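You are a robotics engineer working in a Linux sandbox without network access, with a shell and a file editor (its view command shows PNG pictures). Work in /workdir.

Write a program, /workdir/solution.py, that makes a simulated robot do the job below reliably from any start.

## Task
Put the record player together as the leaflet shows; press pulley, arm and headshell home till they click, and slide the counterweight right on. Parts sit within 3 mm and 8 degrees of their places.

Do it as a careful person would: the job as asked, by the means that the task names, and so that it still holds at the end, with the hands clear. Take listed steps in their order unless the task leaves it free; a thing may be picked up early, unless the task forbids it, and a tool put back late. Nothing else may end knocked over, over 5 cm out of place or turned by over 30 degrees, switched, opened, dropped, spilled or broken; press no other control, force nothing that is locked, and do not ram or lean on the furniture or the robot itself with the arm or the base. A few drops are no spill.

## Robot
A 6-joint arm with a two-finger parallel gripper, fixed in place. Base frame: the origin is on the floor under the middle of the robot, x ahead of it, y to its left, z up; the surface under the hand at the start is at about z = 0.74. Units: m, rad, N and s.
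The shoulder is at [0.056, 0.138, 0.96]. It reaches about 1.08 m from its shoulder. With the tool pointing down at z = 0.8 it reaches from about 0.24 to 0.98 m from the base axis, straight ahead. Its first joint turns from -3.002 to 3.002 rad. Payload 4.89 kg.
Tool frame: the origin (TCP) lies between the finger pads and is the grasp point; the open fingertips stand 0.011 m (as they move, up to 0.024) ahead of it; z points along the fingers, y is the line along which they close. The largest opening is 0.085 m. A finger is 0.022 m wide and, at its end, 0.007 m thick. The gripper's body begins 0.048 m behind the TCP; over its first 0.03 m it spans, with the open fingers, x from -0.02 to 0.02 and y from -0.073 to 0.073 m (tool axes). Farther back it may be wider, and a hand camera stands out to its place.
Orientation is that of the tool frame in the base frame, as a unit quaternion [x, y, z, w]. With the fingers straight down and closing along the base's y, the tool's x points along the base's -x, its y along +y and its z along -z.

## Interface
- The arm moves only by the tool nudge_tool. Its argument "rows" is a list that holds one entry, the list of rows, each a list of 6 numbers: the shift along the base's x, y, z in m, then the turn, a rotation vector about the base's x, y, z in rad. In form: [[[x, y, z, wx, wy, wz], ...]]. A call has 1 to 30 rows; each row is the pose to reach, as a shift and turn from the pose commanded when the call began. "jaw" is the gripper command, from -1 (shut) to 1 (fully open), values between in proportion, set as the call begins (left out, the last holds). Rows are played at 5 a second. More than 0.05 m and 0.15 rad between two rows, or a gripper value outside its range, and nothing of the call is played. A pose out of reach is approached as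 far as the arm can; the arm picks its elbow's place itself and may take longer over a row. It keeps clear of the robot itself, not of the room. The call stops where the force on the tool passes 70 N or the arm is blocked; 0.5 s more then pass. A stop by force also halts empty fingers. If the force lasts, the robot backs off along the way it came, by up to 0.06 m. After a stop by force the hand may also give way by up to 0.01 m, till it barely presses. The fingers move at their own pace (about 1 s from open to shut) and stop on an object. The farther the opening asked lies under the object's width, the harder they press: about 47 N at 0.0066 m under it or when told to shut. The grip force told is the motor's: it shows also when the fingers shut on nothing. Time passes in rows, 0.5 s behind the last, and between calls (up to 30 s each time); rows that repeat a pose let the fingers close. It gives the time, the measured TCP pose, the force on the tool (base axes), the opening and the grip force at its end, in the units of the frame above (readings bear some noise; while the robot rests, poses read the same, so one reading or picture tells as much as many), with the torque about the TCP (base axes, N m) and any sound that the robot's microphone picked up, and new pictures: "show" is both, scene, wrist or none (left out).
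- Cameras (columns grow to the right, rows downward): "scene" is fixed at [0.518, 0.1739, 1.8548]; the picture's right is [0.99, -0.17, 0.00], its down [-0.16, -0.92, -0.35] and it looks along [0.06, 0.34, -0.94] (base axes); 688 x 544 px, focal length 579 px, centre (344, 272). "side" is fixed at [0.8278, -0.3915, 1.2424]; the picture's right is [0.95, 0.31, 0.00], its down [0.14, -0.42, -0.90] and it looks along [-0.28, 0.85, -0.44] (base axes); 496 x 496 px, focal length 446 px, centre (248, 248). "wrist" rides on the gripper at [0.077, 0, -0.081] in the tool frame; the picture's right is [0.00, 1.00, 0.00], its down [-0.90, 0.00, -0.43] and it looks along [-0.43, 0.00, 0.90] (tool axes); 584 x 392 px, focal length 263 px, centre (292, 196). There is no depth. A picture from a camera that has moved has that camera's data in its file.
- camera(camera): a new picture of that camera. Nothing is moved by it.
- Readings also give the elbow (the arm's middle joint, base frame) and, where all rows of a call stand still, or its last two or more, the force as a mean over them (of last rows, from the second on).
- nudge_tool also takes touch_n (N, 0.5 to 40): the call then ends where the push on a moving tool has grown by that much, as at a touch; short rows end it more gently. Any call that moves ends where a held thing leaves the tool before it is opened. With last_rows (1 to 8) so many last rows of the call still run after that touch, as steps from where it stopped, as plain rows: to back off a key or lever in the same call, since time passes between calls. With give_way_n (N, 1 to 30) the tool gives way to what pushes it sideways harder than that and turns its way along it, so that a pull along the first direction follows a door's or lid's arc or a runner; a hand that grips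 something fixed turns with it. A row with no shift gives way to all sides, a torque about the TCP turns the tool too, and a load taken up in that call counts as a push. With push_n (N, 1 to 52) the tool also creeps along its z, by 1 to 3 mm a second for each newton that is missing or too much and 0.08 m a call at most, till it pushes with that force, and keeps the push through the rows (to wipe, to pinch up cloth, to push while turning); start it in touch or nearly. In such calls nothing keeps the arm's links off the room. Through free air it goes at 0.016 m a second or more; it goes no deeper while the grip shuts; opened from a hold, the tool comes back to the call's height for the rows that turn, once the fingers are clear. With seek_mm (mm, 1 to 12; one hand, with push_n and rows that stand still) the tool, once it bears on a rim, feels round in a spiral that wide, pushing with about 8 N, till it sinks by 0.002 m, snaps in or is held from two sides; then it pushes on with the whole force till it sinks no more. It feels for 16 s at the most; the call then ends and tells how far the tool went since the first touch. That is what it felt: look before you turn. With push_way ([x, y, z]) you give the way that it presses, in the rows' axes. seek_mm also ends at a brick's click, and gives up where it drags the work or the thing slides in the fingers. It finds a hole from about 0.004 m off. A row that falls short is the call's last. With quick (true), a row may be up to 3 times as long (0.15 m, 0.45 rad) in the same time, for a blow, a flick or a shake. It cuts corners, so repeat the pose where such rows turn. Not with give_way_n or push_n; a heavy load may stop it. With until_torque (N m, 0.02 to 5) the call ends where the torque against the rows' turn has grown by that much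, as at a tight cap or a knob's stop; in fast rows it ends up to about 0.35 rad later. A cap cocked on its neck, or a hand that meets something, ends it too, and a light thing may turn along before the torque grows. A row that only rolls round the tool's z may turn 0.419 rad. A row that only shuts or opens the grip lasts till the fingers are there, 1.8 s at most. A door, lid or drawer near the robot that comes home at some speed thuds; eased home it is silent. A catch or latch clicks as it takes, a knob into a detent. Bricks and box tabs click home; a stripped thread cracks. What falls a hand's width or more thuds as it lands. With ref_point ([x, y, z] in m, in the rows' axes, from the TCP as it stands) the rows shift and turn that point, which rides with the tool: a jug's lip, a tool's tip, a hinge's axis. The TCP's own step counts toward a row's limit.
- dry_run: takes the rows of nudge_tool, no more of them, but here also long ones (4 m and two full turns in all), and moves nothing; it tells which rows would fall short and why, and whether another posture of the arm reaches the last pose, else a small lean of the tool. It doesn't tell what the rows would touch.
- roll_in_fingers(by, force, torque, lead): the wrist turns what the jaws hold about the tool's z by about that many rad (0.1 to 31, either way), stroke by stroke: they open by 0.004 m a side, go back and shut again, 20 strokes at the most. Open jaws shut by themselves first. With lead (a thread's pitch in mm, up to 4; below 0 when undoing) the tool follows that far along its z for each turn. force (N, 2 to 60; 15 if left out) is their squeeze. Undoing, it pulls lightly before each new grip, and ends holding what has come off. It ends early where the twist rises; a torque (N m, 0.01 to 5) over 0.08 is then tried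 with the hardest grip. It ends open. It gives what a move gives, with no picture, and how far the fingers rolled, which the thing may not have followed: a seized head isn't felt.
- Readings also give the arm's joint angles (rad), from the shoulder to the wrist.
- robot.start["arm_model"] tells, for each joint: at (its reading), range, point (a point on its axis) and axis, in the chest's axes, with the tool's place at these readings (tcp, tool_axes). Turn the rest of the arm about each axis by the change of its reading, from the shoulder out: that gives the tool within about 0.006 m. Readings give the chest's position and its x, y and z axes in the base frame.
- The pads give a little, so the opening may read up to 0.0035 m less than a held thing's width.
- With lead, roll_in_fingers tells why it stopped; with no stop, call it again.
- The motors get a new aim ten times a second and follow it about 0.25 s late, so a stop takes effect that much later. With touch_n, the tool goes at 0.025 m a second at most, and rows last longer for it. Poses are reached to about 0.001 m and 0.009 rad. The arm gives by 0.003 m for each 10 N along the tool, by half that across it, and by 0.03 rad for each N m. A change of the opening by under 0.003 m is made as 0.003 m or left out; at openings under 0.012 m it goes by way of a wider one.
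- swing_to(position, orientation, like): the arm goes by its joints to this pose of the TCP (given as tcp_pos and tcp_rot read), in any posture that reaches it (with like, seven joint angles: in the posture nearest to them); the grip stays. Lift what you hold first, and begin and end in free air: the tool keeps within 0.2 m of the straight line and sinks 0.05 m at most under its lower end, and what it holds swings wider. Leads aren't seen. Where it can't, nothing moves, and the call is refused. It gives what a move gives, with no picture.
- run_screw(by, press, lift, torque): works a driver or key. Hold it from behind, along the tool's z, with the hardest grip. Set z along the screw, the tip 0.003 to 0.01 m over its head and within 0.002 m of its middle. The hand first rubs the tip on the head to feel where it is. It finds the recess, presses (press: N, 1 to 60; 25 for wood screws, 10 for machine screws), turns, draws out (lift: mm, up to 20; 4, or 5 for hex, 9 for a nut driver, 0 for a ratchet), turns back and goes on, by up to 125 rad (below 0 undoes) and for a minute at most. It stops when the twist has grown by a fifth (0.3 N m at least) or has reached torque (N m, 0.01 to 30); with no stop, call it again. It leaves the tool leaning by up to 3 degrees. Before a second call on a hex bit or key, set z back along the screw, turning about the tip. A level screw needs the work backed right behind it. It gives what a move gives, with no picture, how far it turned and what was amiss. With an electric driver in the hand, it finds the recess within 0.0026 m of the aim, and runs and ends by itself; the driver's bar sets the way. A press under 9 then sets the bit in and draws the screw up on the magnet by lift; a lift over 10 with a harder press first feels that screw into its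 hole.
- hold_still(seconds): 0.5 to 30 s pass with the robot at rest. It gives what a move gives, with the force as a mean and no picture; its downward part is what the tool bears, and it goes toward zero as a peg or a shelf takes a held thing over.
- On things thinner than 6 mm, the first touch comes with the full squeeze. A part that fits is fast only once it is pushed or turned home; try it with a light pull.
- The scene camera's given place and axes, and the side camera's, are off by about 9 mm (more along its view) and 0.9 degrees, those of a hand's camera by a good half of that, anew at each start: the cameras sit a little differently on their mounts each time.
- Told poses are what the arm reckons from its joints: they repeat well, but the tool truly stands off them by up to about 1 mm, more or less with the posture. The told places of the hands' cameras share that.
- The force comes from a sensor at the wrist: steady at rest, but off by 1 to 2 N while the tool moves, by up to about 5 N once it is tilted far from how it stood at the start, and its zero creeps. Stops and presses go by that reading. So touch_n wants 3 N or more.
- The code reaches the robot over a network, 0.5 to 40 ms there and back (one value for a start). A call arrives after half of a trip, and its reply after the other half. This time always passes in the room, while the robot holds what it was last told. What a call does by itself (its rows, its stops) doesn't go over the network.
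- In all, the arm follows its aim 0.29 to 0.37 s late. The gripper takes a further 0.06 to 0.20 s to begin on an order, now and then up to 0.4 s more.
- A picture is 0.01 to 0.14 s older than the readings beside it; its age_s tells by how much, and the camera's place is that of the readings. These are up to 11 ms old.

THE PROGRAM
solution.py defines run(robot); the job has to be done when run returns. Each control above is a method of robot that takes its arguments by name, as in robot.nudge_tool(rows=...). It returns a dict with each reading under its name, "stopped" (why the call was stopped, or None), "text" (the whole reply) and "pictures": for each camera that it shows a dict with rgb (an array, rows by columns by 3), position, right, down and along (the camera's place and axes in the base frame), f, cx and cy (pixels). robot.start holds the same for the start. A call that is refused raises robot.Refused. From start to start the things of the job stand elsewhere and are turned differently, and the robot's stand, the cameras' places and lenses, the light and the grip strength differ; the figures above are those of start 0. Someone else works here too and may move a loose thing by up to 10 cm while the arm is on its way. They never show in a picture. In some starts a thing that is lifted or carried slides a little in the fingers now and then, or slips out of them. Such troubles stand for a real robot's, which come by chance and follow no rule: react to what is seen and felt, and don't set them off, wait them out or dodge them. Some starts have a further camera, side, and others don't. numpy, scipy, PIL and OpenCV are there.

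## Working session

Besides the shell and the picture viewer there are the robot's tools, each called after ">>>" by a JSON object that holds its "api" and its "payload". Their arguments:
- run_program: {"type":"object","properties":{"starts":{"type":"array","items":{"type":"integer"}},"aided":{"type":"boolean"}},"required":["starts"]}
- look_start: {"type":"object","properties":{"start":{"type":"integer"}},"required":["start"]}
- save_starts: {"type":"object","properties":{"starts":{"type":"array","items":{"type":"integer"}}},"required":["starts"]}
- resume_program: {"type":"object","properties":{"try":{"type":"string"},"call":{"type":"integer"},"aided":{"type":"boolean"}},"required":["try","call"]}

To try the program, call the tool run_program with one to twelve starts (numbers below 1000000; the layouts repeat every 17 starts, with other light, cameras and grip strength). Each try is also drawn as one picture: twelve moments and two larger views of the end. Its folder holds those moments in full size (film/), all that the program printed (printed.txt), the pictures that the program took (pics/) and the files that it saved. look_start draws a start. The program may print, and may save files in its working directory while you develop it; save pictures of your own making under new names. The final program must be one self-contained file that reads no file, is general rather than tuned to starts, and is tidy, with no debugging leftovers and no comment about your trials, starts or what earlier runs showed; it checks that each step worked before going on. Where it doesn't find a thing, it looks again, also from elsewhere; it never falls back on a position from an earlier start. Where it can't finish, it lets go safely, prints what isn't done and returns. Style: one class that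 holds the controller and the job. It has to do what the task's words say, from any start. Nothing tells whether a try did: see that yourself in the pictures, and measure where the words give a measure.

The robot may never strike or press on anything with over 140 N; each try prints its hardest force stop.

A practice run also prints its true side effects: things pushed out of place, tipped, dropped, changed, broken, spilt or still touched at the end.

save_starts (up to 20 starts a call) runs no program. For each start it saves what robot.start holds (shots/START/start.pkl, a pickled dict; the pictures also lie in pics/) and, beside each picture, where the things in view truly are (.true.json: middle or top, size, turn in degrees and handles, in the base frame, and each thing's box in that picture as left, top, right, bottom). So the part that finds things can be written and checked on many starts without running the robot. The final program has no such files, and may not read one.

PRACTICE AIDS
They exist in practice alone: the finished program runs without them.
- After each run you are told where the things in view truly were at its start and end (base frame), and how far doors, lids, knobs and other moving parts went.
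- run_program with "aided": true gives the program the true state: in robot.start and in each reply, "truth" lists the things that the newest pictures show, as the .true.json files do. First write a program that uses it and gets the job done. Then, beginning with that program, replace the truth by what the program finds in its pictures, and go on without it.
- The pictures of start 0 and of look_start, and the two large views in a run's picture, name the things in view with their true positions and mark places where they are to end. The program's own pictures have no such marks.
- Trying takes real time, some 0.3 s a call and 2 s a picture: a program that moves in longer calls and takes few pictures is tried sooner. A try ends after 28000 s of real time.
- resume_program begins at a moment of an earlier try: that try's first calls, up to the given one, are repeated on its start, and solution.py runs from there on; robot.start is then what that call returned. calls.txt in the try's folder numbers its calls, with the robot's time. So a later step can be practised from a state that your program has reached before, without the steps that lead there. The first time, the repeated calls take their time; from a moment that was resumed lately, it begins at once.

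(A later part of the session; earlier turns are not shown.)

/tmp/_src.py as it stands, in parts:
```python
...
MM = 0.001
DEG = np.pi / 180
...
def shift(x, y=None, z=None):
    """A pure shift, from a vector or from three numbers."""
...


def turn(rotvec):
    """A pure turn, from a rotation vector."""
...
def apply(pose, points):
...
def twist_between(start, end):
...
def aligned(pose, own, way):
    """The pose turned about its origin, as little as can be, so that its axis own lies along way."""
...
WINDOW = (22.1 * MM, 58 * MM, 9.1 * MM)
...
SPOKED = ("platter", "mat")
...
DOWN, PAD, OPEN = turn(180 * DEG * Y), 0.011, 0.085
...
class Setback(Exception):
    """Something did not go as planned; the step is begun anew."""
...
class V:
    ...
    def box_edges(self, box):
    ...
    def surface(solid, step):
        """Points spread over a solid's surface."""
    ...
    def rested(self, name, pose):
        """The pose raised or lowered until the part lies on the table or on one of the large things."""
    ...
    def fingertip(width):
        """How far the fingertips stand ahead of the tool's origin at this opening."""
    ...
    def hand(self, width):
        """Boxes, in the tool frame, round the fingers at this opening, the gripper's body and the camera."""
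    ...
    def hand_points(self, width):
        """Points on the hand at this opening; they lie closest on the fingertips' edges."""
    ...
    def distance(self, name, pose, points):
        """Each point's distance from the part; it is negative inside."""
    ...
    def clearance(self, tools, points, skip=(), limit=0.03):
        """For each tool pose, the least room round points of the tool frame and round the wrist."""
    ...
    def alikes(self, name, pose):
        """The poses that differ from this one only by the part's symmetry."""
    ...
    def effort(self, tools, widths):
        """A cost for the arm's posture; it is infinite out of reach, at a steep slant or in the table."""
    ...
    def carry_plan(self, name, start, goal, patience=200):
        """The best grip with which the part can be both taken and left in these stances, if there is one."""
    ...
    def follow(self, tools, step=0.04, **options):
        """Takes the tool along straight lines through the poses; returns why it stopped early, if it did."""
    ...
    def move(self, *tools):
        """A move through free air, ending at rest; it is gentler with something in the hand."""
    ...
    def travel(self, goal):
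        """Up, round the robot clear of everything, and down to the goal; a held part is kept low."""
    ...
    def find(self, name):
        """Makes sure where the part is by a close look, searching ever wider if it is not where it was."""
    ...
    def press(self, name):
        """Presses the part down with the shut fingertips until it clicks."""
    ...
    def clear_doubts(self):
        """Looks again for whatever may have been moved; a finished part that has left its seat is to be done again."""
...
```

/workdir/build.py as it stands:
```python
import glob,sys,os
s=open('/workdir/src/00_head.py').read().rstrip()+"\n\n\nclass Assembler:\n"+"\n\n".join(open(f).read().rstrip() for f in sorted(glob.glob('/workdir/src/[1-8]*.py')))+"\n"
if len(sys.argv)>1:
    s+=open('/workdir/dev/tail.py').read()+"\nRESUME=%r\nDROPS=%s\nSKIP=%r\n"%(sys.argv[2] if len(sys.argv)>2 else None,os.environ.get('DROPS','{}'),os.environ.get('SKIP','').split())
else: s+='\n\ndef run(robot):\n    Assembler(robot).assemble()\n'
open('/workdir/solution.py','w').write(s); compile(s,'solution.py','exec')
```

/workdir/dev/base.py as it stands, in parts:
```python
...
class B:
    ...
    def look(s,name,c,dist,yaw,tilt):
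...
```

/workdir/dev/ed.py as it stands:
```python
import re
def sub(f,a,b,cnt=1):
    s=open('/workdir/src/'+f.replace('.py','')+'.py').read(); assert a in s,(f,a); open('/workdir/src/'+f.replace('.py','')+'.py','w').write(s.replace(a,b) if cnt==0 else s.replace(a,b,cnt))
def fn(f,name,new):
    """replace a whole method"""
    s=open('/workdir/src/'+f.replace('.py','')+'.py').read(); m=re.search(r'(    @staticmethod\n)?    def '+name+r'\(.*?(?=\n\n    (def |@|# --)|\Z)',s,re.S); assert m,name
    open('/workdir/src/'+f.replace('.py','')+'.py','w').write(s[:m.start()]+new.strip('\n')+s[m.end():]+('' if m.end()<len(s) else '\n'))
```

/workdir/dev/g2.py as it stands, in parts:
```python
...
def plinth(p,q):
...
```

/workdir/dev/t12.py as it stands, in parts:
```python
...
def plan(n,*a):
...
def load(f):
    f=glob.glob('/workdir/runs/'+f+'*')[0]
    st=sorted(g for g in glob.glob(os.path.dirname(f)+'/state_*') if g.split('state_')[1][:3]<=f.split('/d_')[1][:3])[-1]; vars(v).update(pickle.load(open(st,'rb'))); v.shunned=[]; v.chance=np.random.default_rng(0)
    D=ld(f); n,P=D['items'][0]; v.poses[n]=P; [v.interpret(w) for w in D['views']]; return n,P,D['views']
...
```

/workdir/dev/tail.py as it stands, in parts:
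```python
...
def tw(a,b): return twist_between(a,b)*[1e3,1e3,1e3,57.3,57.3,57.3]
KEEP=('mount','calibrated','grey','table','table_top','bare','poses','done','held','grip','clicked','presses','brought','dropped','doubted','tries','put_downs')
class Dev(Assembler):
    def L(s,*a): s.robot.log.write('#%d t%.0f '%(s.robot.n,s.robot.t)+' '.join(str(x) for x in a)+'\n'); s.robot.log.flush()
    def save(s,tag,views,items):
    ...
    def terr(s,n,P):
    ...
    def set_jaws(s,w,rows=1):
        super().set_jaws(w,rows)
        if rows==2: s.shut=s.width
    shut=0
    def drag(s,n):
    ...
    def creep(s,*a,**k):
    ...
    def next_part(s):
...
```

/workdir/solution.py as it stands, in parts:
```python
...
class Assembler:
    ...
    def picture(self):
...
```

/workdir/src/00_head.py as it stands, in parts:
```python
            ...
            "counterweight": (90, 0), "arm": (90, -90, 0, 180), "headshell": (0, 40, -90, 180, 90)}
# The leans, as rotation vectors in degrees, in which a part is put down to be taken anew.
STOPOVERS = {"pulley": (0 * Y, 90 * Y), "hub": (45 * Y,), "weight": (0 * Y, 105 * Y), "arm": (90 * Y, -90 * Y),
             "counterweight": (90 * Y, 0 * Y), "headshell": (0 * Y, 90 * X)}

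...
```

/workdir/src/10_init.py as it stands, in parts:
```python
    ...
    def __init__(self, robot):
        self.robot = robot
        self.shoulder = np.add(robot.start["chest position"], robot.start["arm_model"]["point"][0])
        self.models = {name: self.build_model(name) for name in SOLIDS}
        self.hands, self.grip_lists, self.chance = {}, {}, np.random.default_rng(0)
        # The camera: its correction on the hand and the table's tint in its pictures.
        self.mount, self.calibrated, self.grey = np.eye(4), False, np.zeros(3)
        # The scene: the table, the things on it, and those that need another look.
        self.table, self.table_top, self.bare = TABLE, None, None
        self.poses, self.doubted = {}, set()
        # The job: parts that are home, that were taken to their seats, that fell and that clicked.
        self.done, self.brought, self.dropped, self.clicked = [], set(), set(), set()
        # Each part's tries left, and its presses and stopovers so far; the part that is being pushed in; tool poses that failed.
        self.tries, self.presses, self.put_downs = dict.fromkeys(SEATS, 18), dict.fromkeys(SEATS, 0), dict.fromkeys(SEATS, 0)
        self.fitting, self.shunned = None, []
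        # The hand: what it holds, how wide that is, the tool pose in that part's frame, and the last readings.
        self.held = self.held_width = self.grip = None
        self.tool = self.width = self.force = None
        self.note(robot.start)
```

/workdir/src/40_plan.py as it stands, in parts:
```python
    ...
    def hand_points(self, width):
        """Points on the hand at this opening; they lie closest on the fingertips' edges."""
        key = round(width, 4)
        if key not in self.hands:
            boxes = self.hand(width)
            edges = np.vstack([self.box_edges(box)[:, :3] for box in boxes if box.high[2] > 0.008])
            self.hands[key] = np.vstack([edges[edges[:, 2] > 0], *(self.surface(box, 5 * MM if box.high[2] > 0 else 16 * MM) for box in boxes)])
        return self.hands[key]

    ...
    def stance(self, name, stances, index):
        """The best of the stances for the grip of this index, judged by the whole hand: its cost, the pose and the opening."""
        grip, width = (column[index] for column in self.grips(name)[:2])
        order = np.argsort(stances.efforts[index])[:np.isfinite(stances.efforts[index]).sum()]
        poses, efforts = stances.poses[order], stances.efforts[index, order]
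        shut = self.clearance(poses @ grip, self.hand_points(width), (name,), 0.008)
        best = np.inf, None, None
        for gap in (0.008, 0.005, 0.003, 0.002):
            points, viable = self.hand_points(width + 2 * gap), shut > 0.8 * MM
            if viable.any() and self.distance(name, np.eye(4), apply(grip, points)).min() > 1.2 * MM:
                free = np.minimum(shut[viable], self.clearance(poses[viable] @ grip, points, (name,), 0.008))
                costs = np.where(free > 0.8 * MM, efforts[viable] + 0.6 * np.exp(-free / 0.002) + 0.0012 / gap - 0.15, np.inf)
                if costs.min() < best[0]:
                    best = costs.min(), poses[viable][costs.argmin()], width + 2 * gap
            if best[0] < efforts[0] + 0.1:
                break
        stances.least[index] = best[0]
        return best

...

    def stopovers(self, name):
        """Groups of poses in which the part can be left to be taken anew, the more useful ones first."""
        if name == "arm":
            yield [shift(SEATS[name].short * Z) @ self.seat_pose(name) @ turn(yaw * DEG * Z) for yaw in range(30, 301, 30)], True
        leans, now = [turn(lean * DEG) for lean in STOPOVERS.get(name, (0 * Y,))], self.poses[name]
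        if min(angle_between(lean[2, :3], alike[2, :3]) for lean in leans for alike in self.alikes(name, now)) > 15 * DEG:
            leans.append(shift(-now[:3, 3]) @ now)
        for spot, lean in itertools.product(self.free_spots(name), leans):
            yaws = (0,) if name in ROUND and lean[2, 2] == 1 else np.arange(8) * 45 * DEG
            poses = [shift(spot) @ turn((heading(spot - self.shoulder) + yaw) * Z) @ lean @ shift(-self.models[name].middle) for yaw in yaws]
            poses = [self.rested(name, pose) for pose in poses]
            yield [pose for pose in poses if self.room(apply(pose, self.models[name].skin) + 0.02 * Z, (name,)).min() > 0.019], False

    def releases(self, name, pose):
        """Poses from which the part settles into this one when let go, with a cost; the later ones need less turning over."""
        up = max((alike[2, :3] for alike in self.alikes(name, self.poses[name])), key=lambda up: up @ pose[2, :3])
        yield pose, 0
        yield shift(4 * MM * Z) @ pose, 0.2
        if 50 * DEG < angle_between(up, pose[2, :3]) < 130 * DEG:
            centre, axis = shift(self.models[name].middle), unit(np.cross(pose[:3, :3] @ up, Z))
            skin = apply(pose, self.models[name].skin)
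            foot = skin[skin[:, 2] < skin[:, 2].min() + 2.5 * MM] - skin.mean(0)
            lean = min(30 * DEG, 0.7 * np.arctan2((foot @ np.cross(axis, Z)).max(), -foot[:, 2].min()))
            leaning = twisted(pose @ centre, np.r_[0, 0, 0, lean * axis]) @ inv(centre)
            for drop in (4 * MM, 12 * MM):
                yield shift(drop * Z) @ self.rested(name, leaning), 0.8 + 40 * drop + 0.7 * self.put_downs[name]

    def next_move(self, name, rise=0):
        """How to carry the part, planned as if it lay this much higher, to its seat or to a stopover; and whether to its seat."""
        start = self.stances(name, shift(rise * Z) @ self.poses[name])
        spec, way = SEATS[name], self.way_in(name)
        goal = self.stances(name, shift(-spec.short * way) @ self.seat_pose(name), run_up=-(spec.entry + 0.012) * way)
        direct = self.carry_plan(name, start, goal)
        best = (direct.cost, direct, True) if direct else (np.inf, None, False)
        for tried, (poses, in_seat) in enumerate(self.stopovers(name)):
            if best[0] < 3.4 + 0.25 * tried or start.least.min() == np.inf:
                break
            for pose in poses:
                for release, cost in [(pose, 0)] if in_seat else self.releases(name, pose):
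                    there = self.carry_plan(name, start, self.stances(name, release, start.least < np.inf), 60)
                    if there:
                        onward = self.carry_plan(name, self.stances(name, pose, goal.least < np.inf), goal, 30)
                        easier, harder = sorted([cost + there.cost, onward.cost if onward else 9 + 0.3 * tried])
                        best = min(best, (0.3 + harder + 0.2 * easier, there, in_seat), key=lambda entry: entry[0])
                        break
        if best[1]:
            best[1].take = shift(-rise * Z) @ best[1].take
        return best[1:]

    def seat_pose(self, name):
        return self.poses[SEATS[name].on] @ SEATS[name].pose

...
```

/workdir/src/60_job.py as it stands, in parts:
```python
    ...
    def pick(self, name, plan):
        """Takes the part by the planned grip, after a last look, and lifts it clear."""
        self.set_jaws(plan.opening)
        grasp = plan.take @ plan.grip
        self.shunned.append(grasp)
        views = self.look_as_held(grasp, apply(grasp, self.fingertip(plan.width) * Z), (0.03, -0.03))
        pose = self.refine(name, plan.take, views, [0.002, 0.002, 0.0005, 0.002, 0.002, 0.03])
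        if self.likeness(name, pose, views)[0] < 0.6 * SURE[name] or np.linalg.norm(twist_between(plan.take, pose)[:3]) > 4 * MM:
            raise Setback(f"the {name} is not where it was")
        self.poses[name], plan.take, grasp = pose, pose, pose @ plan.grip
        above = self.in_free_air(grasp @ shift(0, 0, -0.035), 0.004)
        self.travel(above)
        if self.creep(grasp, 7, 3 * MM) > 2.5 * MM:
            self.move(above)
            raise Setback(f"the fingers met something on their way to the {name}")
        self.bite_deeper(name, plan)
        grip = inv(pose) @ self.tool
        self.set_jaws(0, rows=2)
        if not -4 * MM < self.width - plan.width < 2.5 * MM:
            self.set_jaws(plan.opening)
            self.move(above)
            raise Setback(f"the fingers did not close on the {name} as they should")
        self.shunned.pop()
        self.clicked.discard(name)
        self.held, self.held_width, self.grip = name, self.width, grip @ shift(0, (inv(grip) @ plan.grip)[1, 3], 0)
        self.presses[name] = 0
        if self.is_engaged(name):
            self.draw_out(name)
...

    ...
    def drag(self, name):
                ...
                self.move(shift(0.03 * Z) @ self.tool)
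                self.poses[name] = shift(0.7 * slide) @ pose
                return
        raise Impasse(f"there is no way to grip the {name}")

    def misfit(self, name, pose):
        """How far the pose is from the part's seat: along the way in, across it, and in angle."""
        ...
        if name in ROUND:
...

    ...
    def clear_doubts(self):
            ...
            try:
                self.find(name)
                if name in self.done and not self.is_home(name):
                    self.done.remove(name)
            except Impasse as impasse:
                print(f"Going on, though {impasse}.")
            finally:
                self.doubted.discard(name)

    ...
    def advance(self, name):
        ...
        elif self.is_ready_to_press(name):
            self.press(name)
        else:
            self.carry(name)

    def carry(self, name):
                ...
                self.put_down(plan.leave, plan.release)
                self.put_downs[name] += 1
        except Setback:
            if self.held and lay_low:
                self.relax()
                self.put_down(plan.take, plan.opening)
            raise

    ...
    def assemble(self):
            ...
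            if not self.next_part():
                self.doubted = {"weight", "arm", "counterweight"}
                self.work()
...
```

View /workdir/dev/a.png

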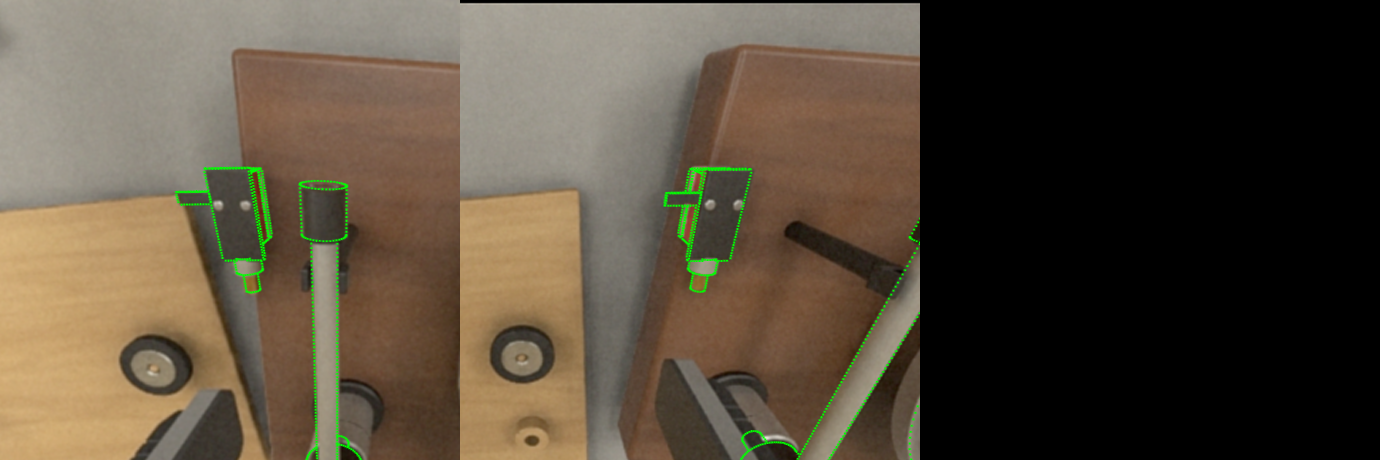

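```bash
cd /workdir/dev; cat > e13.py <<'E'
from ed import *
sub('40_plan','''        """Points on the hand at this opening; they lie closest on the fingertips' edges."""
        key = round(width, 4)
        if key not in self.hands:
            boxes = self.hand(width)
            edges = np.vstack([self.box_edges(box)[:, :3] for box in boxes if box.high[2] > 0.008])
            self.hands[key] = np.vstack([edges[edges[:, 2] > 0], *(self.surface(box, 5 * MM if box.high[2] > 0 else 16 * MM) for box in boxes)])
''','''        """Points on the hand at this opening; they lie the closer together the nearer they are to the fingertips."""
        key = round(width, 4)
        if key not in self.hands:
            boxes = self.hand(width)
            edges = np.vstack([self.box_edges(box)[:, :3] for box in boxes if box.high[2] > 0.008])
            steps = np.interp([box.high[2] for box in boxes], (-0.06, -0.047, -0.03, 0), (16, 10, 6.5, 5)) * MM
            self.hands[key] = np.vstack([edges[edges[:, 2] > 0], *map(self.surface, boxes, steps)])
''')
sub('40_plan','''        best = np.inf, None, None
        for gap in (0.008, 0.005, 0.003, 0.002):
''','''        best = np.inf, None, None
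        closes = self.distance(name, np.eye(4), apply(grip, self.hand_points(width + 4 * MM))).min() > 0.3 * MM
        for gap in (0.008, 0.005, 0.003, 0.002) if closes else ():
''')
sub('00_head','''# The leans, as rotation vectors in degrees, in which a part is put down to be taken anew.
STOPOVERS = {"pulley": (0 * Y, 90 * Y), "hub": (45 * Y,), "weight": (0 * Y, 105 * Y), "arm": (90 * Y, -90 * Y),
             "counterweight": (90 * Y, 0 * Y), "headshell": (0 * Y, 90 * X)}''',
'''# The ways in which a part is put down to be taken anew: which of its own directions then points up.
STOPOVERS = {"pulley": (Z, -X), "hub": (Z - X,), "weight": (Z, -X - 0.27 * Z), "arm": (0.05 * Y - X, 0.05 * Y + X),
             "counterweight": (-X, Z), "headshell": (Z, Y + 0.1 * Z)}''')
sub('40_plan','''        leans, now = [turn(lean * DEG) for lean in STOPOVERS.get(name, (0 * Y,))], self.poses[name]
''','''        leans, now = [aligned(np.eye(4), up, Z) for up in STOPOVERS.get(name, (Z,))], self.poses[name]
''')
sub('40_plan','''            poses = [self.rested(name, pose) for pose in poses]
''','''            poses = [self.rested(name, pose) for pose in poses if not self.is_like(name, pose, now)]
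''')
sub('40_plan','''    def stopovers(self, name):''','''    def is_like(self, name, pose, other):
        """Whether the two poses of the part are much the same."""
        return min(np.linalg.norm(twist_between(pose, alike) / [0.04, 0.04, 0.04, 0.4, 0.4, 0.4]) for alike in self.alikes(name, other)) < 1

    def stopovers(self, name):''')
sub('40_plan','''0.8 + 40 * drop + 0.7 * self.put_downs[name]''','''0.8 + 40 * drop + 0.5 * self.put_downs[name]''')
sub('40_plan','''        direct = self.carry_plan(name, start, goal)
        best = (direct.cost, direct, True) if direct else (np.inf, None, False)
''','''        direct = not self.hides_doubt(name) and self.carry_plan(name, start, goal)
        best = (direct.cost - 0.5 * self.put_downs[name], direct, True) if direct else (np.inf, None, False)
''')
sub('40_plan','''    def seat_pose(self, name):''','''    def hides_doubt(self, name):
        """Whether this is the mat, and has to be laid aside for a look at the platter, which may have been turned."""
        return name == "mat" and self.jostled

    def seat_pose(self, name):''')
sub('10_init','''        self.poses, self.doubted = {}, set()
''','''        self.poses, self.doubted, self.jostled = {}, set(), False
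''')
sub('10_init','''        # The scene: the table, the things on it, and those that need another look.
''','''        # The scene: the table, the things on it, those that need another look, and whether the platter may have been turned.
''')
sub('60_job','''            self.set_jaws(plan.opening)
            self.move(above)
            raise Setback(f"the fingers did not close''','''            self.jostled |= name == "mat" and self.distance("platter", self.poses["platter"], apply(pose, self.models[name].skin)).min() < 3 * MM
            self.set_jaws(plan.opening)
            self.move(above)
            raise Setback(f"the fingers did not close''')
sub('60_job','''                self.put_downs[name] += 1
''','''                self.put_downs[name] += 1
                if self.hides_doubt(name):
                    self.doubted.add("platter")
                    self.jostled = False
''')
sub('60_job','''    def misfit(self, name, pose):''','''    def square_up(self):
        """Turns the laden platter and its mat together, by a spoke, until they are square to the plinth."""
        pose, width = self.poses["mat"], 2 * WINDOW[2]
        yaw = min((twist_between(pose, alike)[5] for alike in self.alikes("mat", self.seat_pose("mat"))), key=abs)
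        grips = [turn(spoke * DEG * Z) @ shift(0.041, 0, -0.007) @ turn(flip * DEG * Z) @ turn(slant * DEG * Y) @ DOWN
                 @ shift(0, 0, -self.fingertip(width)) for spoke, flip, slant in itertools.product(range(0, 360, 90), (0, 180), (0, -10, 10))]
        arcs = [np.array([pose @ turn(share * yaw * Z) @ grip for share in np.linspace(0, 1, 8)]) for grip in grips]
        arc = min(arcs, key=lambda arc: self.effort(arc, width).max() + 9 * (self.clearance(arc, self.hand_points(width + 0.01), SPOKED).min() < MM))
        self.set_jaws(width + 0.01)
        self.travel(shift(0.03 * Z) @ arc[0])
        if self.creep(arc[0], 6) < 2.5 * MM:
            self.set_jaws(width - 3 * MM, rows=2)
            self.follow([*arc, arc[-1]], 3 * MM)
            self.set_jaws(width + 0.01)
            self.poses["mat"] = pose @ turn(yaw * Z)
        self.move(shift(0.04 * Z) @ self.tool)

    def misfit(self, name, pose):''')
sub('60_job','''            self.press(name)
        else:''','''            self.press(name)
        elif name == "mat" and "weight" in self.done:
            self.square_up()
        else:''')
sub('60_job','''{"weight", "arm", "counterweight"}''','''{"mat", "weight", "arm", "counterweight"}''')
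E
python3 e13.py; sed -i "s/'tries','put_downs')/'tries','put_downs','jostled')/" tail.py; sed -i 's/v.shunned=\[\]; v.chance/v.shunned=[]; v.jostled=False; v.chance/' t12.py; sed -i 's/v.shunned=\[\]; /v.shunned=[]; v.jostled=False; /' t9.py; cat > t14.py <<'E'
from t12 import *
for f in ('022_start116/d_241_insp','022_start116/d_197_insp','022_start110/d_621_insp','022_start110/d_265_insp'):
    n,P,W=load(f); plan(n)
n,P,W=load('022_start110/d_146_insp'); v.jostled=True; plan(n,.004)
print(len(v.hand_points(.03)))
E
export OMP_NUM_THREADS=1 OPENBLAS_NUM_THREADS=1; python3 t14.py; python3 t9.py
```

```text
arm up [-1.    0.05 -0.01] -> [-1.    0.05  0.  ] grip [32. -0. 19.] b5 cost 0.6 slants 3 2 w8 o24 r24 seat 0 8s
arm up [-1.   -0.04  0.04] -> [-1.    0.05  0.  ] grip [32.  0. 21.] b4 cost 1.2 slants 3 2 w8 o24 r24 seat 0 10s
headshell up [-0. -0.  1.] -> [0. 0. 1.] grip [ 6. -0. 19.] b5 cost 2.7 slants 15 14 w11 o21 r27 seat 0 8s
arm up [ 1.   -0.03  0.03] -> [-0.  0.  1.] grip [32.  0. 19.] b5 cost 3.5 slants 28 60 w8 o14 r24 seat 1 7s
mat up [-0.06  0.02  1.  ] -> [0. 0. 1.] grip [40.  0. 25.] b2 cost 3.5 slants 3 0 w18 o34 r34 seat 0 11s
2068
headshell up [-0.  0. -1.] -> [-0.    0.98 -0.19] grip [26. -0. 13.] b9 cost 2.6 slants 29 48 w16 o32 r32 seat 0 6s
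headshell up [-0. -0. -1.] -> [-0.    0.98 -0.19] grip [-15.  -0.  15.] b4 cost 3.2 slants 30 48 w17 o33 r33 seat 0 16s
headshell up [-0.04 -0.01  1.  ] -> [0. 0. 1.] grip [-18.   0.  20.] b7 cost 0.2 slants 2 0 w17 o33 r33 seat 1 2s
counterweight up [ 0. -1.  0.] -> [ 0.97  0.26 -0.  ] grip [-0.  0. 17.] b9 cost 0.9 slants 15 21 w30 o46 r46 seat 1 2s
counterweight up [0. 0. 1.] -> [1. 0. 0.] grip [-6.  0. 20.] b8 cost 2.6 slants 59 30 w30 o46 r46 seat 0 8s
```

```bash
cd /workdir/dev; cat > e14.py <<'E'
from ed import *
s=open('/workdir/src/40_plan.py').read()
a=s.index('    def hides_doubt'); b=s.index('    def seat_pose'); open('/workdir/src/40_plan.py','w').write(s[:a]+s[b:])
sub('40_plan','not self.hides_doubt(name) and','not self.jostled and')
sub('40_plan','''key=lambda entry: entry[0])
                        break
''','''key=lambda entry: entry[0])
                        if there.bite > 4 * MM:
                            break
''')
sub('60_job','''            self.jostled |= name == "mat" and self.distance("platter", self.poses["platter"], apply(pose, self.models[name].skin)).min() < 3 * MM
''','''            self.jostled |= name == "mat"
''')
sub('60_job','''                if self.hides_doubt(name):
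                    self.doubted.add("platter")
                    self.jostled = False
''','')
sub('60_job','''                self.poses[name] = shift(0.7 * slide) @ pose
''','''                self.poses[name] = shift(0.7 * slide) @ pose
                self.jostled |= name == "mat"
''')
sub('60_job','''        self.find(name)
        self.clear_doubts()
''','''        self.find(name)
        if self.jostled and self.distance("platter", self.poses["platter"], apply(self.poses["mat"], self.models["mat"].skin)).min() > 0.01:
            # A mat that was pushed about may have turned the platter, which is in full view only with the mat laid aside.
            self.jostled = False
            self.doubted.add("platter")
        self.clear_doubts()
''')
E
python3 e14.py; export OMP_NUM_THREADS=1 OPENBLAS_NUM_THREADS=1; python3 t14.py; ls ../runs/022_start110/state_*mat* ../runs/022_start116/state_*arm* | head -12; grep -n "" ../runs/022_start110/calls.txt | sed -n '138,142p' | cut -c1-150
```

```text
arm up [-1.    0.05 -0.01] -> [-1.    0.05  0.  ] grip [32. -0. 19.] b5 cost 0.6 slants 3 2 w8 o24 r24 seat 0 8s
arm up [-1.   -0.04  0.04] -> [-1.    0.05  0.  ] grip [32.  0. 21.] b4 cost 1.2 slants 3 2 w8 o24 r24 seat 0 13s
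headshell up [-0. -0.  1.] -> [0. 0. 1.] grip [ 6. -0. 19.] b5 cost 2.7 slants 15 14 w11 o21 r27 seat 0 8s
arm up [ 1.   -0.03  0.03] -> [-0.  0.  1.] grip [32.  0. 19.] b5 cost 3.5 slants 28 60 w8 o14 r24 seat 1 7s
mat up [-0.06  0.02  1.  ] -> [0. 0. 1.] grip [ 9. -0. 23.] b2 cost 2.7 slants 6 10 w48 o64 r64 seat 0 8s
2068
../runs/022_start110/state_099_mat.pk
../runs/022_start110/state_121_mat.pk
../runs/022_start110/state_139_mat.pk
../runs/022_start110/state_157_mat.pk
../runs/022_start110/state_177_mat.pk
../runs/022_start110/state_195_mat.pk
../runs/022_start110/state_223_mat.pk
../runs/022_start116/state_169_arm.pk
../runs/022_start116/state_189_arm.pk
../runs/022_start116/state_215_arm.pk
../runs/022_start116/state_236_arm.pk
../runs/022_start116/state_257_arm.pk
138:138 321.0 s nudge_tool
139:139 321.8 s nudge_tool
140:140 323.1 s nudge_tool
141:141 327.2 s nudge_tool
142:142 327.2 s camera
```

```bash
cd /workdir; python3 - <<'E'
s=open('/workdir/dev/tail.py').read()
s=s.replace("""        super().set_jaws(w,rows)
        if rows==2: s.shut=s.width
""","""        peek=rows==2 and s.next_part() in PEEK
        if peek: s.save('before',[s.picture()],[(s.next_part(),s.poses[s.next_part()])]); s.L('preclose',s.tool[:3,3]*1e3,s.force,s.terr(s.next_part(),s.poses[s.next_part()]))
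        super().set_jaws(w,rows)
        if peek: s.save('after',[s.picture()],[(s.next_part(),s.poses[s.next_part()])]); s.L('postclose',s.tool[:3,3]*1e3,s.force,s.terr(s.next_part(),s.poses[s.next_part()]))
        if rows==2: s.shut=s.width
""")
open('/workdir/dev/tail.py','w').write(s)
s=open('/workdir/build.py').read()
s=s.replace('SKIP=%r\\n"%(','SKIP=%r\\nPEEK=%r\\n"%(').replace("os.environ.get('SKIP','').split())","os.environ.get('SKIP','').split(),os.environ.get('PEEK','').split())")
open('/workdir/build.py','w').write(s)
E
PEEK=mat SKIP="pulley idler arm counterweight headshell" python3 build.py dev /workdir/runs/022_start110/state_121_mat.pk; tail -4 solution.py
```

```text
RESUME='/workdir/runs/022_start110/state_121_mat.pk'
DROPS={}
SKIP=['pulley', 'idler', 'arm', 'counterweight', 'headshell']
PEEK=['mat']
```

>>> {"api": "resume_program", "payload": {"try": "022_start110", "call": 121, "aided": true}}

```text
start 110: the program ran to its end; ended at 435 s after 79 calls; force stops 0; side effects: none; picture: runs/023_start110/film.png
truly, at the start (base frame, m): walnut plinth middle [0.514, 0.564, 0.793], turned -55.0 degrees; spoked platter middle [0.256, 0.729, 0.775], turned -39.0 degrees; cork mat middle [0.392, 0.896, 0.771], turned -39.0 degrees; spindle hub middle [0.638, 0.351, 0.777], turned -6.0 degrees; idler wheel middle [0.687, 0.408, 0.763], turned -46.0 degrees; spindle weight middle [0.815, 0.56, 0.767], turned -63.0 degrees; counterweight middle [0.85, 0.462, 0.766], turned -46.0 degrees; motor pulley middle [0.586, 0.26, 0.747], turned -29.0 degrees; pickup arm middle [0.897, 0.31, 0.754], turned 33.0 degrees; headshell middle [0.742, 0.348, 0.759], turned -46.0 degrees; parts board middle [0.778, 0.393, 0.762], turned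 -46.0 degrees
truly, at the end (base frame, m): walnut plinth middle [0.514, 0.564, 0.793], turned -55.0 degrees; spoked platter middle [0.492, 0.597, 0.819], turned -54.0 degrees; cork mat middle [0.492, 0.596, 0.825], turned 35.0 degrees; spindle hub middle [0.492, 0.597, 0.813], turned 30.0 degrees; idler wheel middle [0.687, 0.408, 0.763], turned -46.0 degrees; spindle weight middle [0.492, 0.597, 0.844], turned -42.0 degrees; counterweight middle [0.85, 0.462, 0.766], turned -46.0 degrees; motor pulley middle [0.586, 0.26, 0.747], turned -29.0 degrees; pickup arm middle [0.897, 0.31, 0.754], turned 33.0 degrees; headshell middle [0.742, 0.348, 0.759], turned -46.0 degrees
Not in place: pulley, idler, arm, counterweight, headshell.
```

```bash
cd /workdir; ls; wc -l src/*; cat build.py
```

```text
build.py
dev
pics
runs
shots
solution.py
src
start0
   237 src/00_head.py
    21 src/10_init.py
   237 src/20_see.py
   375 src/30_search.py
   264 src/40_plan.py
   314 src/50_move.py
   399 src/60_job.py
  1847 total
import glob,sys,os
s=open('/workdir/src/00_head.py').read().rstrip()+"\n\n\nclass Assembler:\n"+"\n\n".join(open(f).read().rstrip() for f in sorted(glob.glob('/workdir/src/[1-8]*.py')))+"\n"
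if len(sys.argv)>1:
    s+=open('/workdir/dev/tail.py').read()+"\nRESUME=%r\nDROPS=%s\nSKIP=%r\nPEEK=%r\n"%(sys.argv[2] if len(sys.argv)>2 else None,os.environ.get('DROPS','{}'),os.environ.get('SKIP','').split(),os.environ.get('PEEK','').split())
else: s+='\n\ndef run(robot):\n    Assembler(robot).assemble()\n'
open('/workdir/solution.py','w').write(s); compile(s,'solution.py','exec')
```

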